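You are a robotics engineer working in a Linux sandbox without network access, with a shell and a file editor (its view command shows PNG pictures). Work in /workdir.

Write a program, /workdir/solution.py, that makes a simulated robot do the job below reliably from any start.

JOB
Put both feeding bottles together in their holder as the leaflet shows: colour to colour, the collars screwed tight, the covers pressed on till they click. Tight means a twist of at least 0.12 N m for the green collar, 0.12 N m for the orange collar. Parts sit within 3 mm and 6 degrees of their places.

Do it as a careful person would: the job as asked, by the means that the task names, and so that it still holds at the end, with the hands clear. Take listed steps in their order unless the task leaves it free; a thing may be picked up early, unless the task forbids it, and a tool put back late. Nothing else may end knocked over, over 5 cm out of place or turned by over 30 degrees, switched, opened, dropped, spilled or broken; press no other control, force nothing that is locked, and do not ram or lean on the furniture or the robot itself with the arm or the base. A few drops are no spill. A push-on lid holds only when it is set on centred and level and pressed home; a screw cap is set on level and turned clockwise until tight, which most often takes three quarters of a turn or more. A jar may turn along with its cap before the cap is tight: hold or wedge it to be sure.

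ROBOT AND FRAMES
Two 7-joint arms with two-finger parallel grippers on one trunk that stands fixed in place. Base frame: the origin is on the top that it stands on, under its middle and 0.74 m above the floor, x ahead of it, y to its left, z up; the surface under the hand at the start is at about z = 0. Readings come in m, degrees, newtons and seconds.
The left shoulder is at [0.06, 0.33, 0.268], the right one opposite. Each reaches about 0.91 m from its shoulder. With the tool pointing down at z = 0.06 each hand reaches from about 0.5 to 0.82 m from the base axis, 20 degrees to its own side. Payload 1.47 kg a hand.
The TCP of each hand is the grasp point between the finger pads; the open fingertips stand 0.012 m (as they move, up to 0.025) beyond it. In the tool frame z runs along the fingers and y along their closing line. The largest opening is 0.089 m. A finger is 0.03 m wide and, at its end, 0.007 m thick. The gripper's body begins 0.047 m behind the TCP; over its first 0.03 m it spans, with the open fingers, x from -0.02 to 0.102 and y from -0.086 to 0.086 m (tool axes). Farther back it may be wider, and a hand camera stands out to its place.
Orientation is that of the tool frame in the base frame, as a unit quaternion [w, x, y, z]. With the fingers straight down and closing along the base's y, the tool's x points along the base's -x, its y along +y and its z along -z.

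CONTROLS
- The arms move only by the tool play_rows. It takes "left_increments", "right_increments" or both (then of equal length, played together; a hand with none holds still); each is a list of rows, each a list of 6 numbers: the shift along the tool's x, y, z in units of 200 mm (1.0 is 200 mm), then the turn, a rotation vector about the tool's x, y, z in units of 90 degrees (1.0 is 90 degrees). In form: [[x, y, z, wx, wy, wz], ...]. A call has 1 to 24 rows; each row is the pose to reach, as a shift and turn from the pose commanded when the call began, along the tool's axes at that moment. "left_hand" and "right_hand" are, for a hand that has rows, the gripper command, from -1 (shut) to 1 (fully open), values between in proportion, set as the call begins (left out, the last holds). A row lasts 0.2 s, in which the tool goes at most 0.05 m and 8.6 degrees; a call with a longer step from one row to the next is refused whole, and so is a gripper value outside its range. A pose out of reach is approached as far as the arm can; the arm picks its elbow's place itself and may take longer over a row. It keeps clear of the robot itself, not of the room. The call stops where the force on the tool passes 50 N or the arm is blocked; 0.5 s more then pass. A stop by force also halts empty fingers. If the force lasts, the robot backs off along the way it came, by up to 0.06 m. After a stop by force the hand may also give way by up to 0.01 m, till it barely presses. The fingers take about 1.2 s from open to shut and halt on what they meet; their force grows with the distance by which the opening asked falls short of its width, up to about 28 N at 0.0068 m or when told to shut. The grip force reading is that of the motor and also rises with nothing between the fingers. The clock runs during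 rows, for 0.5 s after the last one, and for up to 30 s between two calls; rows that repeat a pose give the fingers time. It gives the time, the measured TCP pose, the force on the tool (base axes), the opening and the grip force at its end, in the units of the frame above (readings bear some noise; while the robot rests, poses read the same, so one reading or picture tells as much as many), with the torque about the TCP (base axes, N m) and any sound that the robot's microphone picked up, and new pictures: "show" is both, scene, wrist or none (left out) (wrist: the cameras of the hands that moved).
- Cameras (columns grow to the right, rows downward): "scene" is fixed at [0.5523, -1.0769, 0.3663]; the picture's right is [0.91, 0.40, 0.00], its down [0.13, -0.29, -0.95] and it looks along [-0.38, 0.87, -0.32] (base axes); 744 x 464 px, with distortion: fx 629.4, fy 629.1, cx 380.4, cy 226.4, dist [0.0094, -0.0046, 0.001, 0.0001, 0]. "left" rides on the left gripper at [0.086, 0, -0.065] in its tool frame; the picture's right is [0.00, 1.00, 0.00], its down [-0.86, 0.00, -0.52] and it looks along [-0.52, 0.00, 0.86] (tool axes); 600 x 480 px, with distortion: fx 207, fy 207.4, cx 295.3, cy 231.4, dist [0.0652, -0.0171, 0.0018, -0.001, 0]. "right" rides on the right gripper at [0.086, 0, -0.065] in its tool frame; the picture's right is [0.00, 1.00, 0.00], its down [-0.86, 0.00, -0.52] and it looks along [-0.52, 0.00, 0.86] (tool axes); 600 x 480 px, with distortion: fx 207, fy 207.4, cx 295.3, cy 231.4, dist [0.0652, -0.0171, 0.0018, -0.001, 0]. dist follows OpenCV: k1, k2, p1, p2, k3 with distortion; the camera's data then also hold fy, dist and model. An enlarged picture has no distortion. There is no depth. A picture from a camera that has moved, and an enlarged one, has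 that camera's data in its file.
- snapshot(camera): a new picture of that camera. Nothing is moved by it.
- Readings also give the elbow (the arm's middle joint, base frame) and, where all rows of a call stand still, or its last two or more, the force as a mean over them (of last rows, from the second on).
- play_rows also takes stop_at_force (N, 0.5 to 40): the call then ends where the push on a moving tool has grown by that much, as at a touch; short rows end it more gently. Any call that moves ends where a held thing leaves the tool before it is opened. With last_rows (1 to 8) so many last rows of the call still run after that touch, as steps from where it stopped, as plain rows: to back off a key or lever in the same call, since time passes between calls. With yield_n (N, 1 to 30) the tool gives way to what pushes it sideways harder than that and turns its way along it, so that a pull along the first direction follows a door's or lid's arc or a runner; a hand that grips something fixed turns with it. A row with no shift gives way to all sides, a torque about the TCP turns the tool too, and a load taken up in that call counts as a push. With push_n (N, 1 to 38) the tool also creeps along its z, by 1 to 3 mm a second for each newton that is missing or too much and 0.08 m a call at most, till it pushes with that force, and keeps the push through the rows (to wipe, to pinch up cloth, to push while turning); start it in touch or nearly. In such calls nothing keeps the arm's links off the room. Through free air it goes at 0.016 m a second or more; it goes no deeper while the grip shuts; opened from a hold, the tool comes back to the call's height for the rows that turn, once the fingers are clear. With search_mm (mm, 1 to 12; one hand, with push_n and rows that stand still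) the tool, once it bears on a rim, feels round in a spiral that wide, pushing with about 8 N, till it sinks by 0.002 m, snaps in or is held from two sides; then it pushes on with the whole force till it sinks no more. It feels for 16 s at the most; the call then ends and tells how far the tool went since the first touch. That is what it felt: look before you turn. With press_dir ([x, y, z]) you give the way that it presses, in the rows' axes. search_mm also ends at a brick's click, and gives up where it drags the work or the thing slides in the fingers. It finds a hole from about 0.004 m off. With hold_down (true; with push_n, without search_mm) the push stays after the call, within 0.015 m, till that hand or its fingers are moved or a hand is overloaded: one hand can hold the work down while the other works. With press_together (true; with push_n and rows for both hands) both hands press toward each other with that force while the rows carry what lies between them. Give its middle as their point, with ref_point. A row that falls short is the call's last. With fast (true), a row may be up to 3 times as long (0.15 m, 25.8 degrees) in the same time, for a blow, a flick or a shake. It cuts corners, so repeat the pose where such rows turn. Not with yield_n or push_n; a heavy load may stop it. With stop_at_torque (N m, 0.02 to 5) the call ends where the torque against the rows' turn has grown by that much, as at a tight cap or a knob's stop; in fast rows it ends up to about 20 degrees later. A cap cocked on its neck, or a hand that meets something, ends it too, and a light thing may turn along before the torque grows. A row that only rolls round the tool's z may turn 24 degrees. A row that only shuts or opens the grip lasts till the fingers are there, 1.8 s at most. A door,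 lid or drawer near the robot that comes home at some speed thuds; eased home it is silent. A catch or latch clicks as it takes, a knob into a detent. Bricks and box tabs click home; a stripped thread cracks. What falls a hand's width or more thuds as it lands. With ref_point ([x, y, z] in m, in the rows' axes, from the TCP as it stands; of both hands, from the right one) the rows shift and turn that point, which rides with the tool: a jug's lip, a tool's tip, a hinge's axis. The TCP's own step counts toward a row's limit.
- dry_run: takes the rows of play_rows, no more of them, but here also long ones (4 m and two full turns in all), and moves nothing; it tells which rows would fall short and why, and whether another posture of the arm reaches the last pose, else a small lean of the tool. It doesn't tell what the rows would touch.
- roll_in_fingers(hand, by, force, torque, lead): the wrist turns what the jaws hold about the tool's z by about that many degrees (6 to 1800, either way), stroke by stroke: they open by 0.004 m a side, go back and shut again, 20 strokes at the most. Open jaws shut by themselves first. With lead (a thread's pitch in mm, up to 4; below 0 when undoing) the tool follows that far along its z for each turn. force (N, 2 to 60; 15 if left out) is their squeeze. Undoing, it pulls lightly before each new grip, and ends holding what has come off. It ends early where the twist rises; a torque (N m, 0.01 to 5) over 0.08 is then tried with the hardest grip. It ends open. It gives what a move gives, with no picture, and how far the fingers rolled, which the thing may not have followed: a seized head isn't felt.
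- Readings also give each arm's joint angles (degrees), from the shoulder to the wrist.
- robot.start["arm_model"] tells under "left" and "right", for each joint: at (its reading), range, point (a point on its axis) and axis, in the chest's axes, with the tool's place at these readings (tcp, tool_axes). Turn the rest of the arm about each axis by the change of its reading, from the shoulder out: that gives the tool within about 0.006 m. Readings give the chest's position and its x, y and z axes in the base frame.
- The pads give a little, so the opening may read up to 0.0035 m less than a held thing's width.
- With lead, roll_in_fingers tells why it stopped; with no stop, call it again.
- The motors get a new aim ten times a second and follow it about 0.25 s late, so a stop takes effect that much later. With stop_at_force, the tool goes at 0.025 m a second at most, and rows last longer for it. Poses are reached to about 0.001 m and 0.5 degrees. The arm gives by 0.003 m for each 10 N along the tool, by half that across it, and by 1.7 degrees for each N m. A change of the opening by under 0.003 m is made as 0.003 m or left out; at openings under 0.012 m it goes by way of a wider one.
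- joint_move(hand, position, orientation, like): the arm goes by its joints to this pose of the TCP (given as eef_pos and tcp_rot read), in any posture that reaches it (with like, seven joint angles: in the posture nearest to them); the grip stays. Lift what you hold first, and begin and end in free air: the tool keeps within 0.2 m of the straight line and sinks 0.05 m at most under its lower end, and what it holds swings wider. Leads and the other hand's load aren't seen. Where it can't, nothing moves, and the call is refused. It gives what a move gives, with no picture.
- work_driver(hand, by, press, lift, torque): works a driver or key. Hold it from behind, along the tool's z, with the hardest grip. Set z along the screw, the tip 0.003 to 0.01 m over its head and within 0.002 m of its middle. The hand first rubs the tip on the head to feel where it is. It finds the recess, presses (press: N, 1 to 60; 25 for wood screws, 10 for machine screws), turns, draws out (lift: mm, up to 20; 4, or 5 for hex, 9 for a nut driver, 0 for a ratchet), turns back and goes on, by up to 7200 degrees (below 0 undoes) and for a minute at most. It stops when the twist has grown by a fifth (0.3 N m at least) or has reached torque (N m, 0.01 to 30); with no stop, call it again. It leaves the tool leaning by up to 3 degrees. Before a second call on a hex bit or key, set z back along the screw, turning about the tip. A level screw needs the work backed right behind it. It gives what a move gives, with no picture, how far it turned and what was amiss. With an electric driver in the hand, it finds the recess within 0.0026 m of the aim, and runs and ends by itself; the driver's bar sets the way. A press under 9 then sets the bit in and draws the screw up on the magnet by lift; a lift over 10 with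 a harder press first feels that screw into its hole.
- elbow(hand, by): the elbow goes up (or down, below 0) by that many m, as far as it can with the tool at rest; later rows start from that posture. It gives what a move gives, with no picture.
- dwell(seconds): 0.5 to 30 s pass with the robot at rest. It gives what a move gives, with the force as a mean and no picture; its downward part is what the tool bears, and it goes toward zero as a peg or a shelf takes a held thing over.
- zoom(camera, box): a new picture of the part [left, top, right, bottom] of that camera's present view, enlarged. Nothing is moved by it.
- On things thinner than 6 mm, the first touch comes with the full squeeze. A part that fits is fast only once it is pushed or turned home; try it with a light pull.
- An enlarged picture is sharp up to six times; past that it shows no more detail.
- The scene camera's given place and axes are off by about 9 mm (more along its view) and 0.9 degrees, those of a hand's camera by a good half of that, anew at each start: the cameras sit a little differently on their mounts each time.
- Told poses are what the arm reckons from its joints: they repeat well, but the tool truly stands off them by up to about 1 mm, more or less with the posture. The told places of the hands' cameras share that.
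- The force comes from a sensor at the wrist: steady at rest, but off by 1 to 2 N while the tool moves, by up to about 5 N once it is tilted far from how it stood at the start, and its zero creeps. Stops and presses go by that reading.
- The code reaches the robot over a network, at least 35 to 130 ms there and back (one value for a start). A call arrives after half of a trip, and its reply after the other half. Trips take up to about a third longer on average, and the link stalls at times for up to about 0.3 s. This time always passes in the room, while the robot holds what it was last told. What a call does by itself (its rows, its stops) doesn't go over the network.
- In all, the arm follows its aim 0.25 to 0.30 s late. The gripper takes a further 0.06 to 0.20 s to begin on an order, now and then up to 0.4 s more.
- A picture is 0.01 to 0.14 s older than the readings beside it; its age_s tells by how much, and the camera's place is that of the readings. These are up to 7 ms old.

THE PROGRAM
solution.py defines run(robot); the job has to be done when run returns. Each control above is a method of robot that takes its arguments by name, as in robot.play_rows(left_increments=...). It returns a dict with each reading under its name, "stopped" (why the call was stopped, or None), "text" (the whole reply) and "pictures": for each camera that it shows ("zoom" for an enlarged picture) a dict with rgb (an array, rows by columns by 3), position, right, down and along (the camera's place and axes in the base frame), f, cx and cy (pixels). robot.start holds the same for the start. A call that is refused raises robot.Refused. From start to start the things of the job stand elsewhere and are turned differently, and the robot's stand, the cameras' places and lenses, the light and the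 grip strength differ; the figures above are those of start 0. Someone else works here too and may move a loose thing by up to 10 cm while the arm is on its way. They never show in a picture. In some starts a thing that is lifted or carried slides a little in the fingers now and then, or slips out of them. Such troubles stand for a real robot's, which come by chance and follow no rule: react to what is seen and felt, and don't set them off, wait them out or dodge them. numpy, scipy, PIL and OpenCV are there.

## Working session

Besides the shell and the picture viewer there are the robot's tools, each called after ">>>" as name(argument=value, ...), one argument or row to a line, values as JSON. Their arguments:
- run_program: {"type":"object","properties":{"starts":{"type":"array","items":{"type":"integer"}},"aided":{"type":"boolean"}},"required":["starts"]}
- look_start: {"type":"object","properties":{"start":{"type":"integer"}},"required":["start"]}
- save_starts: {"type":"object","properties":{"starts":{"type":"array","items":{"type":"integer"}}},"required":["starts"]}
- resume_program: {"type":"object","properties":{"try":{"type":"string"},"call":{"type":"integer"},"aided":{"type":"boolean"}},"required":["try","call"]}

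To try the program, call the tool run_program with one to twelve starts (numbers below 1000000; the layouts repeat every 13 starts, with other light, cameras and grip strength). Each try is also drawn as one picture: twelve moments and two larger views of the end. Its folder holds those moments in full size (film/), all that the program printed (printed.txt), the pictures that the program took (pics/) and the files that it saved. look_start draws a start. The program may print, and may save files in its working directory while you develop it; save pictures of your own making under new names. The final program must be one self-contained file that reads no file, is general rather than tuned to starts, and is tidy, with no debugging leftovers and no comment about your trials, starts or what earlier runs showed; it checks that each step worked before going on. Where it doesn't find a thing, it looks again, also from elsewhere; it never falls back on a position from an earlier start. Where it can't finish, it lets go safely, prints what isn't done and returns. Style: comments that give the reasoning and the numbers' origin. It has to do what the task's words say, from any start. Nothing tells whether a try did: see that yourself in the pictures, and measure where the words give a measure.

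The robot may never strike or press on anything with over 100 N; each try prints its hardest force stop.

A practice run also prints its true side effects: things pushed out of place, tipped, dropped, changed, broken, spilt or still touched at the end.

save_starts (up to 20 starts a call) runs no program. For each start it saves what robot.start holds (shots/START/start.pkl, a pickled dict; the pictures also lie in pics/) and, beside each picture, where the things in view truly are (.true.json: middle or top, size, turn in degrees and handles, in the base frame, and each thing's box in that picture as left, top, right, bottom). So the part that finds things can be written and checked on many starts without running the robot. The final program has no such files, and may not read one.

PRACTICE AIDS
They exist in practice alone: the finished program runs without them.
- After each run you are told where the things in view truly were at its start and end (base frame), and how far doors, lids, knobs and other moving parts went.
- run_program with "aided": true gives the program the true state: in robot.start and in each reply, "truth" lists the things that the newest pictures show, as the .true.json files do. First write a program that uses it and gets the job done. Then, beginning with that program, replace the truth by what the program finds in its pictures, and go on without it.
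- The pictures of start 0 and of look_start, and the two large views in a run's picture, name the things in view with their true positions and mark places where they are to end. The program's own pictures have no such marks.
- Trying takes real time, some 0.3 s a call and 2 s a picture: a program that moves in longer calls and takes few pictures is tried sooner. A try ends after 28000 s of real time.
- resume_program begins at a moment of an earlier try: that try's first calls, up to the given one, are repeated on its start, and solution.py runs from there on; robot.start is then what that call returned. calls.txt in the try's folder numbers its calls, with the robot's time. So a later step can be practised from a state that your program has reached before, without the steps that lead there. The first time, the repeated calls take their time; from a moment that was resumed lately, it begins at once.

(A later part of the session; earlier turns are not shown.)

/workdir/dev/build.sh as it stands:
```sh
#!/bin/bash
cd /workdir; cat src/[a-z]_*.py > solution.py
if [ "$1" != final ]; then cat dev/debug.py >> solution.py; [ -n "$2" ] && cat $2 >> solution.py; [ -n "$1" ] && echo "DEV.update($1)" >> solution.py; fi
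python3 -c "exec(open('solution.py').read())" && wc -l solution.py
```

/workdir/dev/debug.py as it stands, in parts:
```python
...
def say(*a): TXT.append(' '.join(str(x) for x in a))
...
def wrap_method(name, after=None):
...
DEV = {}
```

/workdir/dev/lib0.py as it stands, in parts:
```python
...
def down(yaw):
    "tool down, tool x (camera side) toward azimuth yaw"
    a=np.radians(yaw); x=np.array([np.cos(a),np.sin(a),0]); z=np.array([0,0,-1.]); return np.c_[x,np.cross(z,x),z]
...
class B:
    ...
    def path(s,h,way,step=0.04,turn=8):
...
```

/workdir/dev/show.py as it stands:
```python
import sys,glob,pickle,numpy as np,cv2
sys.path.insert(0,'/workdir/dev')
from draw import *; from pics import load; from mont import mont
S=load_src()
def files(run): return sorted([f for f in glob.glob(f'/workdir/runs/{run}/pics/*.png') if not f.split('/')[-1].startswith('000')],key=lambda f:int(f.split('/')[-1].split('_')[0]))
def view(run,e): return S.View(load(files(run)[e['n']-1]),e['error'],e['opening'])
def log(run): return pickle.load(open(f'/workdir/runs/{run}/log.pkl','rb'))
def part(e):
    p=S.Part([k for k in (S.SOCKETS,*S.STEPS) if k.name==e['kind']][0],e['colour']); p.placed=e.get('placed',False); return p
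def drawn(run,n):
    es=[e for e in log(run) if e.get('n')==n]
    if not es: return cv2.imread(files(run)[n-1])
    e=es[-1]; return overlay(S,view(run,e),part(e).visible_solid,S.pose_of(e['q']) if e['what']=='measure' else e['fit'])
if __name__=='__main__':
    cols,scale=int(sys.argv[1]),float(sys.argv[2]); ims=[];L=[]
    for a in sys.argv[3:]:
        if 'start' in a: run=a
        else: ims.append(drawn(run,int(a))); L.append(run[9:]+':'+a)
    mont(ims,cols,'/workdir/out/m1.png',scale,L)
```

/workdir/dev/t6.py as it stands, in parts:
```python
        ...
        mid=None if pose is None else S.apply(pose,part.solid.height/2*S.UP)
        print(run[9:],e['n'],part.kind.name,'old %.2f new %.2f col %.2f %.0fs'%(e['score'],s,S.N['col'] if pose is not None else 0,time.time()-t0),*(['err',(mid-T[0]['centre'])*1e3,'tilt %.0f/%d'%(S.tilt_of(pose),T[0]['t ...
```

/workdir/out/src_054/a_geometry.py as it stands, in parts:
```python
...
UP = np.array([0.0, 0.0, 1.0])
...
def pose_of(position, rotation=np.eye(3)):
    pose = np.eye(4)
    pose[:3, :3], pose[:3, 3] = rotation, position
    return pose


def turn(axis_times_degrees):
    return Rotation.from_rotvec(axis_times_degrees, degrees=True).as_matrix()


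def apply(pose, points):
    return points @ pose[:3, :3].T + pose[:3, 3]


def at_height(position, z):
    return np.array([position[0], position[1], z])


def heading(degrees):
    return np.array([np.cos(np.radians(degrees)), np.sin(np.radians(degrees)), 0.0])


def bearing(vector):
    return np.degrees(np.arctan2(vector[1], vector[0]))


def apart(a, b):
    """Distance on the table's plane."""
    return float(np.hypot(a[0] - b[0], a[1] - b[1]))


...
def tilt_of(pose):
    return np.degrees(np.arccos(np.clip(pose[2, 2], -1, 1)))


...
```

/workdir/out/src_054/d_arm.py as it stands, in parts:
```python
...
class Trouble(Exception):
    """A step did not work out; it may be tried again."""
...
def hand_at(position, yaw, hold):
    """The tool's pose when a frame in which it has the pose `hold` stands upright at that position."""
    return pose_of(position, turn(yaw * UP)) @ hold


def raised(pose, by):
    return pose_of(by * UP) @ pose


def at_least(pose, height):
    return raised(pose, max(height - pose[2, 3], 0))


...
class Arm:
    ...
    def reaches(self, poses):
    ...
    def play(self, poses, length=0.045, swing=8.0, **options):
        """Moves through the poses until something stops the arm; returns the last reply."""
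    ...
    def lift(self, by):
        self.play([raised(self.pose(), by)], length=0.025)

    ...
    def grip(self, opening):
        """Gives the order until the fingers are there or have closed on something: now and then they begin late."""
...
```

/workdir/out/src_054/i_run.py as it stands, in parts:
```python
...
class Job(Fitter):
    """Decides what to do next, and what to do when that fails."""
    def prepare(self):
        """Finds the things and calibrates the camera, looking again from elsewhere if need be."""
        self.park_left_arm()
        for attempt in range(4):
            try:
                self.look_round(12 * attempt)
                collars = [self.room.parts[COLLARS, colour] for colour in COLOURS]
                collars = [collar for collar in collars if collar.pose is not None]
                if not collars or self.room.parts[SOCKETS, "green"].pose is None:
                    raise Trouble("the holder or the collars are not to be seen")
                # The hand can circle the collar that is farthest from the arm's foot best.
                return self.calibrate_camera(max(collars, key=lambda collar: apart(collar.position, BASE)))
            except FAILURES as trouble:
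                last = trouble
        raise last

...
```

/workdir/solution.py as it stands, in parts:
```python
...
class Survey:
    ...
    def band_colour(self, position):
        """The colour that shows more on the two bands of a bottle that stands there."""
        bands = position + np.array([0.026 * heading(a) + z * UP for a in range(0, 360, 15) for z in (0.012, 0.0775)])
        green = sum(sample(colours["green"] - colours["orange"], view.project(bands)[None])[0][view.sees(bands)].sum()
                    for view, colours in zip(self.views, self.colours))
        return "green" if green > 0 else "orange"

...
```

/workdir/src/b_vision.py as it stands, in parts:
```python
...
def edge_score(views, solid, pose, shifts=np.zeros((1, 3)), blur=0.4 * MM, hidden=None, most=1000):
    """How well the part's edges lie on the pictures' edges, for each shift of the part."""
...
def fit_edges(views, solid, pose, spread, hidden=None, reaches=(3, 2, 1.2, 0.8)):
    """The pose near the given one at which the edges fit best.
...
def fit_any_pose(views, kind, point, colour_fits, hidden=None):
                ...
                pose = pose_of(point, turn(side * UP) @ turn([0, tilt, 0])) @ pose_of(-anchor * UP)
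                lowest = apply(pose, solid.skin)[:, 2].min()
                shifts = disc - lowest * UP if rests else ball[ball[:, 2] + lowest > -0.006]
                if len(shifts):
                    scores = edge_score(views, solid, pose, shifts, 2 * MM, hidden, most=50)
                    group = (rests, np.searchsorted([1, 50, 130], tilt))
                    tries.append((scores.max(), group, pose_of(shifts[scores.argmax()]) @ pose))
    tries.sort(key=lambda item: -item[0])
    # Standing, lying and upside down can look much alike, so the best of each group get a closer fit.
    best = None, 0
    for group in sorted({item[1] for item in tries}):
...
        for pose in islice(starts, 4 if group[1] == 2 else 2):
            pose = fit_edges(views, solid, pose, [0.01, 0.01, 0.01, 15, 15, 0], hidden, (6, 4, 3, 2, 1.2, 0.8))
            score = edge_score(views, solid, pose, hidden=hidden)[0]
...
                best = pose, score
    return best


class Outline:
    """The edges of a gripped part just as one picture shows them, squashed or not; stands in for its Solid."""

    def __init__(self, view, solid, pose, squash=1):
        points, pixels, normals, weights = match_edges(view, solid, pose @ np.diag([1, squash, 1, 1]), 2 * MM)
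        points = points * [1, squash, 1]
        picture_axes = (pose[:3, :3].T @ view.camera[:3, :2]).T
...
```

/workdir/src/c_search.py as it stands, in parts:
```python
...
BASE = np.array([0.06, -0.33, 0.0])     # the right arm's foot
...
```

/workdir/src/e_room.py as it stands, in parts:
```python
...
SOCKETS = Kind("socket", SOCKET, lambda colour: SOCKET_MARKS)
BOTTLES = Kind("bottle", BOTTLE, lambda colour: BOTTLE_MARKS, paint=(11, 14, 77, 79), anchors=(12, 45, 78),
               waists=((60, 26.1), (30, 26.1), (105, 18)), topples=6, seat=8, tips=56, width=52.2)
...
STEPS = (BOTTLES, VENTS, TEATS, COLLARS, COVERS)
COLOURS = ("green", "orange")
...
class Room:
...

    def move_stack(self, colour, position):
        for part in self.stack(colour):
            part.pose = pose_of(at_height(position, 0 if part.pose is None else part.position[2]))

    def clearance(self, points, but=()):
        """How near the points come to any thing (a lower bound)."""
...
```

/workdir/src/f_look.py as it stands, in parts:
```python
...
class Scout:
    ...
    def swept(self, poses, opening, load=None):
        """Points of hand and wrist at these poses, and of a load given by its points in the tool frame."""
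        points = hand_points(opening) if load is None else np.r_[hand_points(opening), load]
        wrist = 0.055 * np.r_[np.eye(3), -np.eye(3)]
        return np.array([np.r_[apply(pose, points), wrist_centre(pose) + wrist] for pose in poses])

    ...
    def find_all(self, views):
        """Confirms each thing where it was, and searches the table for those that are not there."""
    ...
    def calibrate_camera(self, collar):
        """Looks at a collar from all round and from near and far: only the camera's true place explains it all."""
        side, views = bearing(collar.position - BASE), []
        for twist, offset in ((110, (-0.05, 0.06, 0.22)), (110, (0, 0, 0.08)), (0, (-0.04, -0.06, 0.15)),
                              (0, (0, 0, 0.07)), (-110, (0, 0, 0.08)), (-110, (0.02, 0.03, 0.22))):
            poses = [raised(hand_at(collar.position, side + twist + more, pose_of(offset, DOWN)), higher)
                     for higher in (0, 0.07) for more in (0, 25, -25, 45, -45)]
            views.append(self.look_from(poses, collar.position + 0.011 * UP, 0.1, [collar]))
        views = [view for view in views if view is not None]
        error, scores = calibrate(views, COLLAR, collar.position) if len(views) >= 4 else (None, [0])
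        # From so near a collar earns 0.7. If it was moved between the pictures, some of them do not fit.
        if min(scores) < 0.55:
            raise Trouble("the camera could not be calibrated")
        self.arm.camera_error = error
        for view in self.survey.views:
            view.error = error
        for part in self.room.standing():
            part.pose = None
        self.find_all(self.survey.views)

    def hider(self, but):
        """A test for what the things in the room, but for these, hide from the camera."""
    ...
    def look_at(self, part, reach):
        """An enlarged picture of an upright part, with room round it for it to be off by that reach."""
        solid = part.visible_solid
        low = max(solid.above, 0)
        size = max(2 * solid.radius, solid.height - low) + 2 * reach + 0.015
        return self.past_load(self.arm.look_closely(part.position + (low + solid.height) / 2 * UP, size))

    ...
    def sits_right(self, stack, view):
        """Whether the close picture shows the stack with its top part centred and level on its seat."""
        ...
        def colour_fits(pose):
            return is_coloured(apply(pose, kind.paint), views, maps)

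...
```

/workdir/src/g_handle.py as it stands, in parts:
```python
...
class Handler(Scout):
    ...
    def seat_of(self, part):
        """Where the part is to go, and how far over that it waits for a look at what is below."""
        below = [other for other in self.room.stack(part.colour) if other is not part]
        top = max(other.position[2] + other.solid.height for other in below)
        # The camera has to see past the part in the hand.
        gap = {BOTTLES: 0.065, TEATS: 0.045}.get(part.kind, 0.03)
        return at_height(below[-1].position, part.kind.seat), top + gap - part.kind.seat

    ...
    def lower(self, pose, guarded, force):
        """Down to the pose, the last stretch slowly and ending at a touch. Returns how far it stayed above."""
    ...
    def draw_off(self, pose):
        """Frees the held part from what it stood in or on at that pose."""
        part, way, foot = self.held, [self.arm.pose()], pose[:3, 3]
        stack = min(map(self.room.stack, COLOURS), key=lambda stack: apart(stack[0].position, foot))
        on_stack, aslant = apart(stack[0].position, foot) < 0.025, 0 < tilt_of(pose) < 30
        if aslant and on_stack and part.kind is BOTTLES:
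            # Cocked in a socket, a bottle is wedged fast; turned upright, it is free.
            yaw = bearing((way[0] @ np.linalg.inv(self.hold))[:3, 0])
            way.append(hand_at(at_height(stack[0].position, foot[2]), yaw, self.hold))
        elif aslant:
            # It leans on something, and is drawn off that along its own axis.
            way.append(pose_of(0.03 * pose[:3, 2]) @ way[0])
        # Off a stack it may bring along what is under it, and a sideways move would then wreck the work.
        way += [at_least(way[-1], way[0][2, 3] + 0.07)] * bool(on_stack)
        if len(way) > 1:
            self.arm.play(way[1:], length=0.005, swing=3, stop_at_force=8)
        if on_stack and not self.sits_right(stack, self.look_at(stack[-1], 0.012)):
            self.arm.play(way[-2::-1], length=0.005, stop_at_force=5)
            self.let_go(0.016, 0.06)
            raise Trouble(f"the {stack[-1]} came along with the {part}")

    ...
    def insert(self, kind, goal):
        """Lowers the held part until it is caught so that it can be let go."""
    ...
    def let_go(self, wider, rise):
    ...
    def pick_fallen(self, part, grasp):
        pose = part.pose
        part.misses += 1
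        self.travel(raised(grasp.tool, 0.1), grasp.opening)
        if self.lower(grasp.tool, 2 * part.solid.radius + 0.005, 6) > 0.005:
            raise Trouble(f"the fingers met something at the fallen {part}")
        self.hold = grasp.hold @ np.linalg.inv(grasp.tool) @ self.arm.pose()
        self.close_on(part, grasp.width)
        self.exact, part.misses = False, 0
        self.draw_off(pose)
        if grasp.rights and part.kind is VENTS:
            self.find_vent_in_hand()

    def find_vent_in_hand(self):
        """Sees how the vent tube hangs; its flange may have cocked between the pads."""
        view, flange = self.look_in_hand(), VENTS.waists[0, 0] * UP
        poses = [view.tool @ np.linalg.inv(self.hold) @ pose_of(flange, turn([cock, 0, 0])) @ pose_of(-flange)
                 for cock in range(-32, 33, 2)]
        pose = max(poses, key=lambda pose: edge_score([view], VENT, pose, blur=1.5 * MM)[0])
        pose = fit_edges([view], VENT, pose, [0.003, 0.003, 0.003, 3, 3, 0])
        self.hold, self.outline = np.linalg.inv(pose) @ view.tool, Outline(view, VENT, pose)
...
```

```bash
cd /workdir; python3 - <<'E'
import sys; sys.path.insert(0,'dev'); from ed import *
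sub('b','''    best = None, 0
    for group in sorted({item[1] for item in tries}):
        starts = (pose for _, its_group, pose in tries if its_group == group and colour_fits(pose))
        for pose in islice(starts, 4 if group[1] == 2 else 2):
            pose = fit_edges(views, solid, pose, [0.01, 0.01, 0.01, 15, 15, 0], hidden, (6, 4, 3, 2, 1.2, 0.8))
            score = edge_score(views, solid, pose, hidden=hidden)[0]
            if score > best[1] and apply(pose, solid.skin)[:, 2].min() > -0.007 and colour_fits(pose):
                best = pose, score
    return best
''','''    best = None, 0

    def better(pose):
        pose = fit_edges(views, solid, pose, [0.01, 0.01, 0.01, 15, 15, 0], hidden, (6, 4, 3, 2, 1.2, 0.8))
        score = edge_score(views, solid, pose, hidden=hidden)[0]
        possible = apply(pose, solid.skin)[:, 2].min() > -0.007 and colour_fits(pose)
        return (pose, score) if possible and score > best[1] else best

    # Standing, lying and upside down can look much alike, so the best of each group get a closer fit.
    for group in sorted({item[1] for item in tries}):
        starts = (pose for _, its_group, pose in tries if its_group == group and colour_fits(pose))
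        for pose in islice(starts, 4 if group[1] == 2 else 2):
            best = better(pose)
    # A bottle's body and bands fit either way round, and only its neck tells.
    middle = np.median(kind.anchors) * UP
    return best if best[0] is None else better(best[0] @ pose_of(middle, turn([180, 0, 0])) @ pose_of(-middle))
''')
sub('b','''    # Standing, lying and upside down can look much alike, so the best of each group get a closer fit.
    best = None, 0
''','''    best = None, 0
''')
E
cat dev/t4.py | head -30; sed -i "s/,S.N\['col'\] if pose is not None else 0,time/,0,time/" dev/t6.py
(for s in 113 106 116 117; do python3 dev/t6.py pos "056_start$s" > /tmp/t6_$s.txt 2>&1 & done; wait; cat /tmp/t6_{113,106,116,117}.txt)
```

```text
# offline: likely_places on logged surveys
import sys,glob,time,numpy as np
sys.path.insert(0,'/workdir/dev')
from show import *
np.set_printoptions(precision=0,suppress=True,linewidth=200)
S.N={}
def job_of(run,e):
    j=S.Job.__new__(S.Job); j.room=S.Room(); j.held=None
    for k,c,pose,placed in e['parts']:
        p=[q for q in j.room.parts.values() if q.kind.name==k and q.colour==c][0]; p.pose,p.placed=pose,placed
    vs=[view(run,v) for v in e['views']]; t=S.table_colour(vs); j.room.leaflet=S.Survey(vs,t).leaflet()
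    j.survey=S.Survey(vs,t,lambda eye,pts:S.leaflet_hides(j.room.leaflet,eye,pts)); return j
def truths(e):
    T={}
    for v in e.get('views',[e]):
        for t in v['truth']: T[t['name'],tuple(np.round(t['centre'],2))]=t
    return list(T.values())
if __name__=='__main__':
  for run in [r.split('/')[-1] for p in sys.argv[1:] for r in sorted(glob.glob('/workdir/runs/'+p))]:
    L=log(run); seen=set()
    for e,nx in zip(L,L[1:]):
        if e['what']!='survey' or nx['what']!='inspect': continue
        T=[t for t in truths(e) if t['name'].endswith(nx['kind']) and (nx['kind'] in('teat','vent tube') or nx['colour'] in t['name'])]
        j=job_of(run,e) if (key:=(nx['kind'],nx['colour'],str([t['centre'] for t in T]))) not in seen else None
        if j is None: continue
        seen.add(key); p=[q for q in j.room.parts.values() if q.kind.name==nx['kind'] and q.colour==nx['colour']][0]
        T=[t for t in T if not any(o.kind is p.kind and S.apart(o.position,t['centre'])<.015 for o in j.room.standing())]
        t0=time.time(); P=j.likely_places(p)
        print(run[9:],e['views'][0]['n'],p,'true',[(np.array(t['centre'])*1e3,t['tilt']) for t in T].__repr__().replace('array',''),'found',*[q*1e3 for q in P])
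113 22 bottle old 0.40 new 0.42 col 0.00 58s err [-3.  0.  1.] tilt 11/8
113 25 bottle old 0.65 new 0.65 col 0.00 36s err [-1. -1.  0.] tilt 0/0
113 37 bottle old 0.54 new 0.54 col 0.00 61s err [-1. -0.  0.] tilt 0/0
113 49 bottle old 0.46 new 0.61 col 0.00 85s err [-1. -1.  1.] tilt 16/16
113 57 bottle old 0.71 new 0.71 col 0.00 16s err [-1. -0.  1.] tilt 90/90
113 59 bottle old 0.63 new 0.63 col 0.00 41s err [-1. -0.  0.] tilt 0/0
113 71 bottle old 0.58 new 0.58 col 0.00 64s err [-1. -0.  0.] tilt 1/0
106 22 bottle old 0.49 new 0.61 col 0.00 47s err [ 0. -1.  1.] tilt 11/11
106 25 bottle old 0.70 new 0.70 col 0.00 27s err [ 0. -1.  1.] tilt 90/90
106 27 bottle old 0.67 new 0.67 col 0.00 35s err [ 1. -1.  0.] tilt 0/0
106 39 bottle old 0.54 new 0.54 col 0.00 51s err [ 1. -0.  1.] tilt 0/0
106 51 bottle old 0.59 new 0.59 col 0.00 60s err [ 1. -1.  0.] tilt 11/11
106 54 bottle old 0.67 new 0.67 col 0.00 41s err [ 1. -0.  1.] tilt 0/0
106 66 bottle old 0.54 new 0.54 col 0.00 73s err [1. 0. 1.] tilt 1/0
116 33 bottle old 0.66 new 0.66 col 0.00 20s err [0. 1. 0.] tilt 14/13
116 36 bottle old 0.67 new 0.67 col 0.00 38s err [1. 0. 0.] tilt 0/0
116 48 bottle old 0.58 new 0.59 col 0.00 50s err [-0.  0.  0.] tilt 0/0
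116 60 bottle old 0.44 new 0.49 col 0.00 42s err [0. 2. 0.] tilt 21/17
116 63 bottle old 0.64 new 0.64 col 0.00 33s err [0. 1. 1.] tilt 36/36
116 66 bottle old 0.66 new 0.66 col 0.00 40s err [0. 0. 0.] tilt 0/0
116 78 bottle old 0.44 new 0.58 col 0.00 62s err [0. 1. 0.] tilt 10/10
116 85 bottle old 0.48 new 0.48 col 0.00 76s err [1. 2. 1.] tilt 6/9
116 88 bottle old 0.65 new 0.65 col 0.00 21s err [-0.  0. -0.] tilt 0/0
117 22 bottle old 0.61 new 0.61 col 0.00 68s err [-0. -0.  0.] tilt 15/15
117 25 bottle old 0.66 new 0.66 col 0.00 37s err [ 0. -1.  0.] tilt 0/0
117 37 bottle old 0.50 new 0.59 col 0.00 47s err [ 1. -1.  0.] tilt 9/9
117 40 bottle old 0.69 new 0.69 col 0.00 27s err [-0. -1.  1.] tilt 91/90
117 42 bottle old 0.67 new 0.67 col 0.00 39s err [ 0. -1.  0.] tilt 0/0
117 60 bottle old 0.44 new 0.44 col 0.00 67s err [ 1.  2. -1.] tilt 13/15
117 63 bottle old 0.67 new 0.67 col 0.00 39s err [-0. -1. -0.] tilt 0/0
117 75 bottle old 0.49 new 0.54 col 0.00 37s err [ -1.  -5. -23.] tilt 167/13
117 78 bottle old 0.67 new 0.67 col 0.00 18s err [ 0. -1.  1.] tilt 0/0
```

```bash
cd /workdir; python3 - <<'E'
import sys; sys.path.insert(0,'dev'); from ed import *
sub('b','''    # A bottle's body and bands fit either way round, and only its neck tells.
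    middle = np.median(kind.anchors) * UP
    return best if best[0] is None else better(best[0] @ pose_of(middle, turn([180, 0, 0])) @ pose_of(-middle))
''','''    if best[0] is not None and tilt_of(best[0]) > 130:
        # A bottle's body and bands fit either way up, so the likelier way gets a second chance.
        middle = np.median(kind.anchors) * UP
        best = better(best[0] @ pose_of(middle, turn([180, 0, 0])) @ pose_of(-middle))
    return best
''')
sub('e','''    def move_stack(self, colour, position):''','''    def stack_under(self, point):
        """The stack in or on which that point lies, or None."""
        return next((stack for stack in map(self.stack, COLOURS) if apart(stack[0].position, point) < 0.025), None)

    def move_stack(self, colour, position):''')
old=open('src/g_handle.py').read()
a=old.index('        part, way, foot = self.held, [self.arm.pose()], pose[:3, 3]'); b=old.index('            self.arm.play(way[-2::-1]')
sub('g',old[a:b],'''        part, way, stack = self.held, [self.arm.pose()], self.room.stack_under(pose[:3, 3])
        if 1 < tilt_of(pose) < 30:
            # One that stands aslant leans on something, and is drawn off it along its own axis.
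            way.append(pose_of(0.03 * pose[:3, 2]) @ way[0])
        if stack:
            # It may bring along what is under it, and a sideways move would then tip the holder over.
            way.append(at_least(way[-1], way[0][2, 3] + 0.07))
        if len(way) > 1:
            self.arm.play(way[1:], length=0.005, stop_at_force=8)
        if stack and not self.sits_right(stack, self.look_at(stack[-1], 0.012)):
''')
sub('g','''        self.exact, part.misses = False, 0
        self.draw_off(pose)
''','''        self.exact, part.misses = False, 0
        stack = self.room.stack_under(pose[:3, 3])
        if stack and part.kind is BOTTLES and tilt_of(pose) < 30:
            # Cocked in a socket, a bottle is wedged fast. Turned upright it is free, and in its own it can go down.
            yaw = bearing((self.arm.pose() @ np.linalg.inv(self.hold))[:3, 0])
            pose = hand_at(at_height(stack[0].position, pose[2, 3]), yaw, np.eye(4))
            self.arm.play([pose @ self.hold], length=0.005, swing=3, stop_at_force=8)
            if stack[0].colour == part.colour:
                self.lower(raised(pose, BOTTLES.seat - pose[2, 3]) @ self.hold, 0.036, 5)
                return self.let_go(0.016, 0.08)
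        self.draw_off(pose)
''')
sub('f','''        self.find_all(self.survey.views)

''','''        self.find_all(self.survey.views)

''')
sub('i','''                if not collars or self.room.parts[SOCKETS, "green"].pose is None:
                    raise Trouble("the holder or the collars are not to be seen")
                # The hand can circle the collar that is farthest from the arm's foot best.
                return self.calibrate_camera(max(collars, key=lambda collar: apart(collar.position, BASE)))
''','''                if collars and self.holder_seen:
                    # The hand can circle the collar that is farthest from the arm's foot best.
                    self.calibrate_camera(max(collars, key=lambda collar: apart(collar.position, BASE)))
                if collars and self.holder_seen:
                    return
                raise Trouble("the holder or the collars are not to be seen")
''')
E
sed -n 10,32p src/i_run.py
```

```text
    """Decides what to do next, and what to do when that fails."""

    def prepare(self):
        """Finds the things and calibrates the camera, looking again from elsewhere if need be."""
        self.park_left_arm()
        for attempt in range(4):
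            try:
                self.look_round(12 * attempt)
                collars = [self.room.parts[COLLARS, colour] for colour in COLOURS]
                collars = [collar for collar in collars if collar.pose is not None]
                if collars and self.holder_seen:
                    # The hand can circle the collar that is farthest from the arm's foot best.
                    self.calibrate_camera(max(collars, key=lambda collar: apart(collar.position, BASE)))
                if collars and self.holder_seen:
                    return
                raise Trouble("the holder or the collars are not to be seen")
            except FAILURES as trouble:
                last = trouble
        raise last

    def advance(self, part):
        """Does the next thing that brings the part nearer to being done."""
        self.raise_elbow()
```

```bash
cd /workdir; python3 - <<'E'
import sys; sys.path.insert(0,'dev'); from ed import *
sub('i','''                if collars and self.holder_seen:
                    # The hand can circle the collar that is farthest from the arm's foot best.
                    self.calibrate_camera(max(collars, key=lambda collar: apart(collar.position, BASE)))
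                if collars and self.holder_seen:
                    return
                raise Trouble("the holder or the collars are not to be seen")
''','''                if not collars or not self.holder_seen:
                    raise Trouble("the holder or the collars are not to be seen")
                # The hand can circle the collar that is farthest from the arm's foot best.
                self.calibrate_camera(max(collars, key=lambda collar: apart(collar.position, BASE)))
                if not self.holder_seen:
                    raise Trouble("the holder is not to be seen")
                return
''')
E
dev/build.sh final; awk 'length>120' solution.py
dev/build.sh "troubles=12, clock=700, seed=3, what=('wedge', 'drop'), until=lambda self, part: part.kind is VENTS" dev/x7.py
```

```text
2030 solution.py
2215 solution.py
```

```bash
cd /workdir; cat > dev/x8.py <<'E'
X = dict(rng=None, left={})
_ins = Job.insert
def insert(self, kind, goal):
    part = self.held
    if X['rng'] is None:
        X['rng'] = rng = np.random.default_rng(int(abs(self.arm.camera_error[0, 3]) * 1e5) + DEV.get('seed', 0))
        X['left'] = {(k, c): 'wedge' if k is BOTTLES else 'drop' for k in STEPS for c in COLOURS if rng.random() < DEV['p'].get(k.name, 0)}
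    rng = X['rng']
    what = X['left'].pop((kind, part.colour), None)
    if what:
        seat, wait = self.seat_of(part); now = goal @ np.linalg.inv(self.hold)
        for _ in range(20):
            side = rng.uniform(0, 360); tilt = rng.uniform(7, 16) if what == 'wedge' else rng.uniform(0, 8)
            z = 0.036 if what == 'wedge' else seat[2] + wait * rng.uniform(0.6, 1)
            tool = pose_of(at_height(seat, z) + (what != 'wedge') * rng.uniform(0, 0.006) * heading(rng.uniform(0, 360)), turn(tilt * heading(side)) @ now[:3, :3]) @ self.hold
            if self.room.clearance(self.swept([tool, raised(tool, -0.02), raised(tool, 0.05)], 0.07), [part] + self.room.stack(part.colour)) > 0.005 and self.arm.reaches([raised(tool, 0.03), raised(tool, -0.02)]): break
        self.arm.play([raised(tool, 0.02 * (what == 'wedge'))], length=0.01, stop_at_force=4)
        if what == 'wedge': self.arm.play([raised(tool, -0.025)], length=0.003, stop_at_force=rng.uniform(2, 5))
        say('TESTWEDGE', part, what, round(tilt), 'foot', (self.arm.pose() @ np.linalg.inv(self.hold))[:3, 3] * 1e3)
        self.arm.grip(2 * part.solid.radius + 0.02)
        self.arm.lift(0.06)
        raise Trouble('TEST drop')
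    _ins(self, kind, goal)
Job.insert = insert
def a_draw(self, r, pose):
    views, p0, q, s = N['fit']
    if views[0].n == N['pic'] and self.room.stack_under(pose[:3, 3]):
        say(f"  DRAW pic{views[0].n} score={s:.2f} ln={180-tilt_of(self.arm.pose()):.0f} F={self.arm.state['right_ft_force'][2]}", [(t['name'][:12], t['foot_top_z'][0], t['tilt']) for t in N['truth'] if apart(t['centre'], pose[:3, 3]) < 0.04])
wrap_method('draw_off', a_draw)
E
dev/build.sh "troubles=18, clock=1500, seed=3, p={'bottle':0.7,'vent tube':0.6,'teat':0.5,'collar':0.7,'cover':0.5}" dev/x8.py
```

```text
2215 solution.py
```

>>> run_program(
  starts=[113,102,103,105,108,112,115,118],
  aided=true,
)

```text
start 113: the program ran to its end; ended at 1520 s after 1184 calls; force stops 0; side effects: none; picture: runs/057_start113/film.png
truly, at the start (base frame, m): bottle holder middle [0.221, -0.303, 0.017], turned -44.0 degrees; green feeding bottle middle [0.131, -0.085, 0.056], turned -52.0 degrees; vent tube middle [0.251, -0.194, 0.059], turned -45.0 degrees; teat middle [0.105, -0.198, 0.021], turned -56.0 degrees; orange feeding bottle middle [0.388, -0.354, 0.056], turned -68.0 degrees; vent tube middle [0.301, -0.244, 0.059], turned -45.0 degrees; teat middle [0.184, -0.399, 0.021], turned -12.0 degrees; green collar middle [-0.088, -0.279, 0.011], turned 44.0 degrees; green teat cover middle [0.019, -0.157, 0.023], turned 47.0 degrees; orange collar middle [0.334, -0.607, 0.011], turned 37.0 degrees; orange teat cover middle [0.312, -0.452, 0.023], turned 76.0 degrees; feeding bottle leaflet middle [0.408, -0.127, 0.133], turned -47.0 degrees; drying stand middle [0.276, -0.219, 0.022], turned -45.0 degrees
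truly, at the end (base frame, m): bottle holder middle [0.22, -0.303, 0.017], turned -44.0 degrees; green feeding bottle middle [0.181, -0.265, 0.064], turned 17.0 degrees; vent tube middle [0.18, -0.265, 0.083], turned 9.0 degrees; teat middle [0.2, -0.333, 0.018], turned 4.0 degrees; orange feeding bottle middle [0.26, -0.342, 0.064], turned -53.0 degrees; vent tube middle [0.26, -0.341, 0.083], turned -70.0 degrees; teat middle [0.184, -0.399, 0.021], turned -12.0 degrees; green collar middle [-0.088, -0.279, 0.011], turned 44.0 degrees; green teat cover middle [0.019, -0.157, 0.023], turned 47.0 degrees; orange collar middle [0.334, -0.607, 0.011], turned 37.0 degrees; orange teat cover middle [0.312, -0.452, 0.023], turned 76.0 degrees; drying stand middle [0.276, -0.219, 0.022], turned -45.0 degrees; feeding bottle leaflet middle [0.408, -0.127, 0.133], turned -47.0 degrees; tea set leaflet middle [0.186, 0.54, 0.133], turned 135.0 degrees
EXC Stop('clock')
calls 1184 pics 117 cpu 812s 367MB twists [] troubles: []

start 102: the program ran to its end; ended at 1527 s after 885 calls; force stops 0; side effects: none; picture: runs/057_start102/film.png
truly, at the start (base frame, m): bottle holder middle [0.245, -0.289, 0.017], turned -61.0 degrees; green feeding bottle middle [0.196, -0.114, 0.056], turned -63.0 degrees; vent tube middle [0.296, -0.143, 0.059], turned -43.0 degrees; teat middle [0.143, -0.164, 0.021], turned -85.0 degrees; orange feeding bottle middle [0.451, -0.282, 0.056], turned -37.0 degrees; vent tube middle [0.347, -0.191, 0.059], turned -43.0 degrees; teat middle [0.413, -0.475, 0.021], turned -68.0 degrees; green teat cover middle [0.053, -0.09, 0.023], turned 73.0 degrees; orange collar middle [0.417, -0.588, 0.011], turned 45.0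 degrees; orange teat cover middle [0.462, -0.384, 0.023], turned 73.0 degrees; feeding bottle leaflet middle [0.45, -0.052, 0.133], turned -49.0 degrees; drying stand middle [0.321, -0.167, 0.022], turned -43.0 degrees
truly, at the end (base frame, m): bottle holder middle [0.245, -0.289, 0.017], turned -61.0 degrees; green feeding bottle middle [0.218, -0.241, 0.064], turned -61.0 degrees; vent tube middle [0.218, -0.241, 0.083], turned -1.0 degrees; teat middle [0.143, -0.164, 0.021], turned -85.0 degrees; orange feeding bottle middle [0.244, -0.526, 0.025], turned -55.0 degrees; vent tube middle [0.265, -0.513, 0.017], turned -53.0 degrees; teat middle [0.413, -0.475, 0.021], turned -68.0 degrees; green collar middle [0.027, -0.193, 0.011], turned 49.0 degrees; green teat cover middle [0.053, -0.09, 0.023], turned 73.0 degrees; orange collar middle [0.417, -0.588, 0.011], turned 45.0 degrees; orange teat cover middle [0.462, -0.384, 0.023], turned 73.0 degrees; drying stand middle [0.321, -0.167, 0.022], turned -43.0 degrees; feeding bottle leaflet middle [0.45, -0.052, 0.133], turned -49.0 degrees; tea set leaflet middle [0.257, 0.54, 0.133], turned 135.0 degrees
EXC Stop('clock')
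calls 885 pics 306 cpu 509s 431MB twists [] troubles: ['vent tube orange bottle is not where it was let go', 'vent tube orange bottle is nowhere to be seen', 'vent tube orange bottle is nowhere to be seen', 'vent tube orange bottle is nowhere to be seen', 'vent tube orange bottle is nowhere to be seen', 'vent tube orange bottle is nowhere to be seen', 'vent tube orange bottle is nowhere to be seen', 'vent tube orange bottle is nowhere to be seen']

start 103: the program ran to its end; ended at 729 s after 495 calls; force stops 0; side effects: none; picture: runs/057_start103/film.png
truly, at the start (base frame, m): bottle holder middle [0.322, -0.421, 0.017], turned -74.0 degrees; green feeding bottle middle [0.336, -0.163, 0.056], turned -49.0 degrees; vent tube middle [0.463, -0.276, 0.059], turned -70.0 degrees; teat middle [0.359, -0.248, 0.021], turned -46.0 degrees; orange feeding bottle middle [0.506, -0.481, 0.056], turned -17.0 degrees; vent tube middle [0.487, -0.342, 0.059], turned -70.0 degrees; teat middle [0.427, -0.536, 0.021], turned -82.0 degrees; green collar middle [0.041, -0.22, 0.011], turned 41.0 degrees; green teat cover middle [0.17, -0.254, 0.023], turned 16.0 degrees; orange collar middle [0.463, -0.623, 0.011], turned 53.0 degrees; orange teat cover middle [0.576, -0.548, 0.023], turned 60.0 degrees; feeding bottle leaflet middle [0.593, -0.161, 0.133], turned -39.0 degrees; drying stand middle [0.475, -0.309, 0.022], turned -70.0 degrees
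truly, at the end (base frame, m): bottle holder middle [0.323, -0.42, 0.017], turned -74.0 degrees; green feeding bottle middle [0.308, -0.367, 0.064], turned -103.0 degrees; vent tube middle [0.309, -0.367, 0.083], turned -99.0 degrees; teat middle [0.309, -0.367, 0.144], turned -45.0 degrees; orange feeding bottle middle [0.339, -0.473, 0.064], turned -42.0 degrees; vent tube middle [0.339, -0.473, 0.083], turned -89.0 degrees; teat middle [0.339, -0.473, 0.144], turned -122.0 degrees; green collar middle [0.308, -0.367, 0.121], turned 101.0 degrees; green teat cover middle [0.308, -0.367, 0.149], turned 22.0 degrees; orange collar middle [0.339, -0.473, 0.121], turned -166.0 degrees; orange teat cover middle [0.339, -0.473, 0.149], turned 71.0 degrees; tea set leaflet middle [0.328, 0.469, 0.133], turned 135.0 degrees; drying stand middle [0.475, -0.309, 0.022], turned -70.0 degrees
Both bottles are put together.
calls 495 pics 138 cpu 145s 368MB twists [0.3, 0.14, 0.3] troubles: ['teat green bottle does not sit right']

start 105: the program ran to its end; ended at 590 s after 421 calls; force stops 0; side effects: none; picture: runs/057_start105/film.png
truly, at the start (base frame, m): bottle holder middle [0.248, -0.311, 0.017], turned -31.0 degrees; green feeding bottle middle [0.279, -0.12, 0.056], turned -61.0 degrees; vent tube middle [0.372, -0.203, 0.059], turned -57.0 degrees; teat middle [0.111, -0.173, 0.021], turned -55.0 degrees; orange feeding bottle middle [0.437, -0.434, 0.056], turned -44.0 degrees; vent tube middle [0.411, -0.261, 0.059], turned -57.0 degrees; teat middle [0.247, -0.487, 0.021], turned -78.0 degrees; green collar middle [0.017, -0.119, 0.011], turned 68.0 degrees; green teat cover middle [0.173, -0.112, 0.023], turned 51.0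 degrees; orange collar middle [0.355, -0.527, 0.011], turned 43.0 degrees; orange teat cover middle [0.533, -0.492, 0.023], turned 82.0 degrees; feeding bottle leaflet middle [0.458, -0.049, 0.133], turned -47.0 degrees; drying stand middle [0.391, -0.232, 0.022], turned -57.0 degrees
truly, at the end (base frame, m): bottle holder middle [0.25, -0.312, 0.017], turned -31.0 degrees; green feeding bottle middle [0.203, -0.283, 0.064], turned -86.0 degrees; vent tube middle [0.204, -0.282, 0.083], turned -47.0 degrees; orange feeding bottle middle [0.297, -0.34, 0.064], turned -53.0 degrees; vent tube middle [0.297, -0.34, 0.083], turned -109.0 degrees; green collar middle [0.203, -0.283, 0.121], turned -168.0 degrees; green teat cover middle [0.203, -0.283, 0.149], turned 19.0 degrees; orange collar middle [0.297, -0.34, 0.121], turned -158.0 degrees; orange teat cover middle [0.297, -0.34, 0.149], turned 84.0 degrees; tea set leaflet middle [0.257, 0.54, 0.133], turned 135.0 degrees; drying stand middle [0.391, -0.232, 0.022], turned -57.0 degrees
Both bottles are put together.
calls 421 pics 109 cpu 95s 366MB twists [0.14, 0.3, 0.3] troubles: []

start 108: the program ran to its end; ended at 1357 s after 3934 calls; force stops 0; side effects: none; picture: runs/057_start108/film.png
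truly, at the start (base frame, m): bottle holder middle [0.251, -0.285, 0.017], turned -53.0 degrees; green feeding bottle middle [0.192, -0.081, 0.056], turned -45.0 degrees; vent tube middle [0.322, -0.195, 0.059], turned -45.0 degrees; teat middle [0.159, -0.15, 0.021], turned -18.0 degrees; orange feeding bottle middle [0.404, -0.364, 0.056], turned -47.0 degrees; vent tube middle [0.371, -0.244, 0.059], turned -45.0 degrees; teat middle [0.26, -0.461, 0.021], turned -79.0 degrees; green collar middle [0.012, -0.091, 0.011], turned 44.0 degrees; green teat cover middle [0.113, -0.015, 0.023], turned 34.0 degrees; orange collar middle [0.4, -0.517, 0.011], turned 15.0 degrees; orange teat cover middle [0.445, -0.428, 0.023], turned 61.0 degrees; feeding bottle leaflet middle [0.444, -0.08, 0.133], turned -50.0 degrees; drying stand middle [0.346, -0.219, 0.022], turned -45.0 degrees
truly, at the end (base frame, m): bottle holder middle [0.251, -0.287, 0.017], turned -52.0 degrees; green feeding bottle middle [0.217, -0.243, 0.064], turned -47.0 degrees; vent tube middle [0.217, -0.242, 0.083], turned -29.0 degrees; teat middle [0.217, -0.243, 0.144], turned -16.0 degrees; orange feeding bottle middle [0.285, -0.33, 0.064], turned -47.0 degrees; vent tube middle [0.285, -0.33, 0.083], turned 2.0 degrees; teat middle [0.285, -0.33, 0.144], turned -77.0 degrees; green collar middle [0.012, -0.091, 0.011], turned 44.0 degrees; green teat cover middle [0.113, -0.015, 0.023], turned 34.0 degrees; orange collar middle [0.4, -0.517, 0.011], turned 15.0 degrees; orange teat cover middle [0.445, -0.428, 0.023], turned 61.0 degrees; tea set leaflet middle [0.257, 0.54, 0.133], turned 135.0 degrees; drying stand middle [0.346, -0.219, 0.022], turned -45.0 degrees; pesto whirl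 middle [-0.262, 0.144, 0.015], turned 25.0 degrees; feeding bottle leaflet middle [0.444, -0.08, 0.133], turned -50.0 degrees
EXC Stop('troubles')
calls 3934 pics 162 cpu 433s 367MB twists [] troubles: ['fingers met something at green collar', 'no way to take green collar', 'no way to take green collar', 'fingers met something at green collar', 'no way to take green collar', 'no way to take green collar', 'no way to take green collar', 'no way to take green collar']

start 112: the program ran to its end; ended at 1554 s after 1053 calls; force stops 0; side effects: wj teat orange on the floor; picture: runs/057_start112/film.png
truly, at the start (base frame, m): bottle holder middle [0.271, -0.319, 0.017], turned -42.0 degrees; green feeding bottle middle [0.24, -0.064, 0.056], turned -25.0 degrees; vent tube middle [0.285, -0.153, 0.059], turned -47.0 degrees; teat middle [0.138, -0.167, 0.021], turned -81.0 degrees; orange feeding bottle middle [0.461, -0.387, 0.056], turned -60.0 degrees; vent tube middle [0.332, -0.204, 0.059], turned -47.0 degrees; teat middle [0.216, -0.473, 0.021], turned -28.0 degrees; green collar middle [0.028, -0.152, 0.011], turned 60.0 degrees; green teat cover middle [0.191, 0.021, 0.023], turned 72.0 degrees; orange collar middle [0.258, -0.534, 0.011], turned 50.0 degrees; orange teat cover middle [0.42, -0.555, 0.023], turned 38.0 degrees; feeding bottle leaflet middle [0.555, -0.156, 0.133], turned -39.0 degrees; drying stand middle [0.309, -0.178, 0.022], turned -47.0 degrees
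truly, at the end (base frame, m): bottle holder middle [0.271, -0.318, 0.017], turned -42.0 degrees; green feeding bottle middle [0.231, -0.281, 0.064], turned -20.0 degrees; vent tube middle [0.231, -0.281, 0.083], turned -40.0 degrees; teat middle [0.231, -0.281, 0.144], turned -97.0 degrees; orange feeding bottle middle [0.312, -0.356, 0.064], turned -57.0 degrees; vent tube middle [0.312, -0.356, 0.083], turned -62.0 degrees; green collar middle [0.028, -0.152, 0.011], turned 60.0 degrees; green teat cover middle [0.191, 0.021, 0.023], turned 72.0 degrees; orange collar middle [0.258, -0.534, 0.011], turned 50.0 degrees; orange teat cover middle [0.42, -0.555, 0.023], turned 38.0 degrees; feeding bottle leaflet middle [0.555, -0.156, 0.133], turned -39.0 degrees; tea set leaflet middle [0.257, 0.54, 0.133], turned 135.0 degrees
EXC Stop('troubles')
calls 1053 pics 364 cpu 415s 431MB twists [] troubles: ['part slipped out fingers', 'teat orange bottle is nowhere to be seen', 'teat orange bottle is nowhere to be seen', 'teat orange bottle is nowhere to be seen', 'teat orange bottle is nowhere to be seen', 'teat orange bottle is nowhere to be seen', 'teat orange bottle is nowhere to be seen', 'teat orange bottle is nowhere to be seen']

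start 115: the program ran to its end; ended at 746 s after 506 calls; force stops 0; side effects: none; picture: runs/057_start115/film.png
truly, at the start (base frame, m): bottle holder middle [0.245, -0.289, 0.017], turned -61.0 degrees; green feeding bottle middle [0.196, -0.114, 0.056], turned -63.0 degrees; vent tube middle [0.296, -0.143, 0.059], turned -43.0 degrees; teat middle [0.143, -0.164, 0.021], turned -85.0 degrees; orange feeding bottle middle [0.451, -0.282, 0.056], turned -37.0 degrees; vent tube middle [0.347, -0.191, 0.059], turned -43.0 degrees; teat middle [0.413, -0.475, 0.021], turned -68.0 degrees; green teat cover middle [0.053, -0.09, 0.023], turned 73.0 degrees; orange collar middle [0.418, -0.588, 0.011], turned 45.0 degrees; orange teat cover middle [0.462, -0.384, 0.023], turned 73.0 degrees; feeding bottle leaflet middle [0.45, -0.052, 0.133], turned -49.0 degrees; drying stand middle [0.321, -0.167, 0.022], turned -43.0 degrees
truly, at the end (base frame, m): bottle holder middle [0.246, -0.289, 0.017], turned -61.0 degrees; green feeding bottle middle [0.22, -0.24, 0.064], turned -74.0 degrees; vent tube middle [0.221, -0.24, 0.083], turned -32.0 degrees; orange feeding bottle middle [0.273, -0.336, 0.064], turned -70.0 degrees; vent tube middle [0.273, -0.336, 0.083], turned -86.0 degrees; teat middle [0.273, -0.336, 0.144], turned -8.0 degrees; green collar middle [0.22, -0.24, 0.121], turned 154.0 degrees; green teat cover middle [0.22, -0.24, 0.149], turned 32.0 degrees; orange collar middle [0.273, -0.336, 0.121], turned 175.0 degrees; orange teat cover middle [0.273, -0.336, 0.149], turned 16.0 degrees; tea set leaflet middle [0.257, 0.54, 0.133], turned 135.0 degrees
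Both bottles are put together.
calls 506 pics 133 cpu 136s 366MB twists [0.3, 0.12, 0.3] troubles: []

start 118: the program ran to its end; ended at 1018 s after 639 calls; force stops 0; side effects: none; picture: runs/057_start118/film.png
truly, at the start (base frame, m): bottle holder middle [0.248, -0.311, 0.017], turned -31.0 degrees; green feeding bottle middle [0.279, -0.12, 0.056], turned -61.0 degrees; vent tube middle [0.372, -0.203, 0.059], turned -57.0 degrees; teat middle [0.111, -0.173, 0.021], turned -55.0 degrees; orange feeding bottle middle [0.437, -0.434, 0.056], turned -44.0 degrees; vent tube middle [0.411, -0.261, 0.059], turned -57.0 degrees; teat middle [0.247, -0.487, 0.021], turned -78.0 degrees; green teat cover middle [0.173, -0.112, 0.023], turned 51.0 degrees; orange collar middle [0.355, -0.527, 0.011], turned 43.0 degrees; orange teat cover middle [0.533, -0.492, 0.023], turned 82.0 degrees; feeding bottle leaflet middle [0.458, -0.049, 0.133], turned -47.0 degrees; drying stand middle [0.391, -0.232, 0.022], turned -57.0 degrees
truly, at the end (base frame, m): bottle holder middle [0.25, -0.314, 0.017], turned -33.0 degrees; green feeding bottle middle [0.204, -0.284, 0.064], turned -93.0 degrees; vent tube middle [0.204, -0.284, 0.083], turned -66.0 degrees; orange feeding bottle middle [0.296, -0.344, 0.064], turned -51.0 degrees; vent tube middle [0.295, -0.344, 0.083], turned -63.0 degrees; green collar middle [0.204, -0.284, 0.121], turned -156.0 degrees; green teat cover middle [0.204, -0.284, 0.149], turned 34.0 degrees; orange collar middle [0.296, -0.344, 0.121], turned -96.0 degrees; orange teat cover middle [0.296, -0.344, 0.149], turned -18.0 degrees; tea set leaflet middle [0.257, 0.54, 0.133], turned 135.0 degrees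; drying stand middle [0.391, -0.232, 0.022], turned -57.0 degrees
Both bottles are put together.
calls 639 pics 149 cpu 184s 368MB twists [0.16, 0.3, 0.3] troubles: ['orange cover is not where it was']
```

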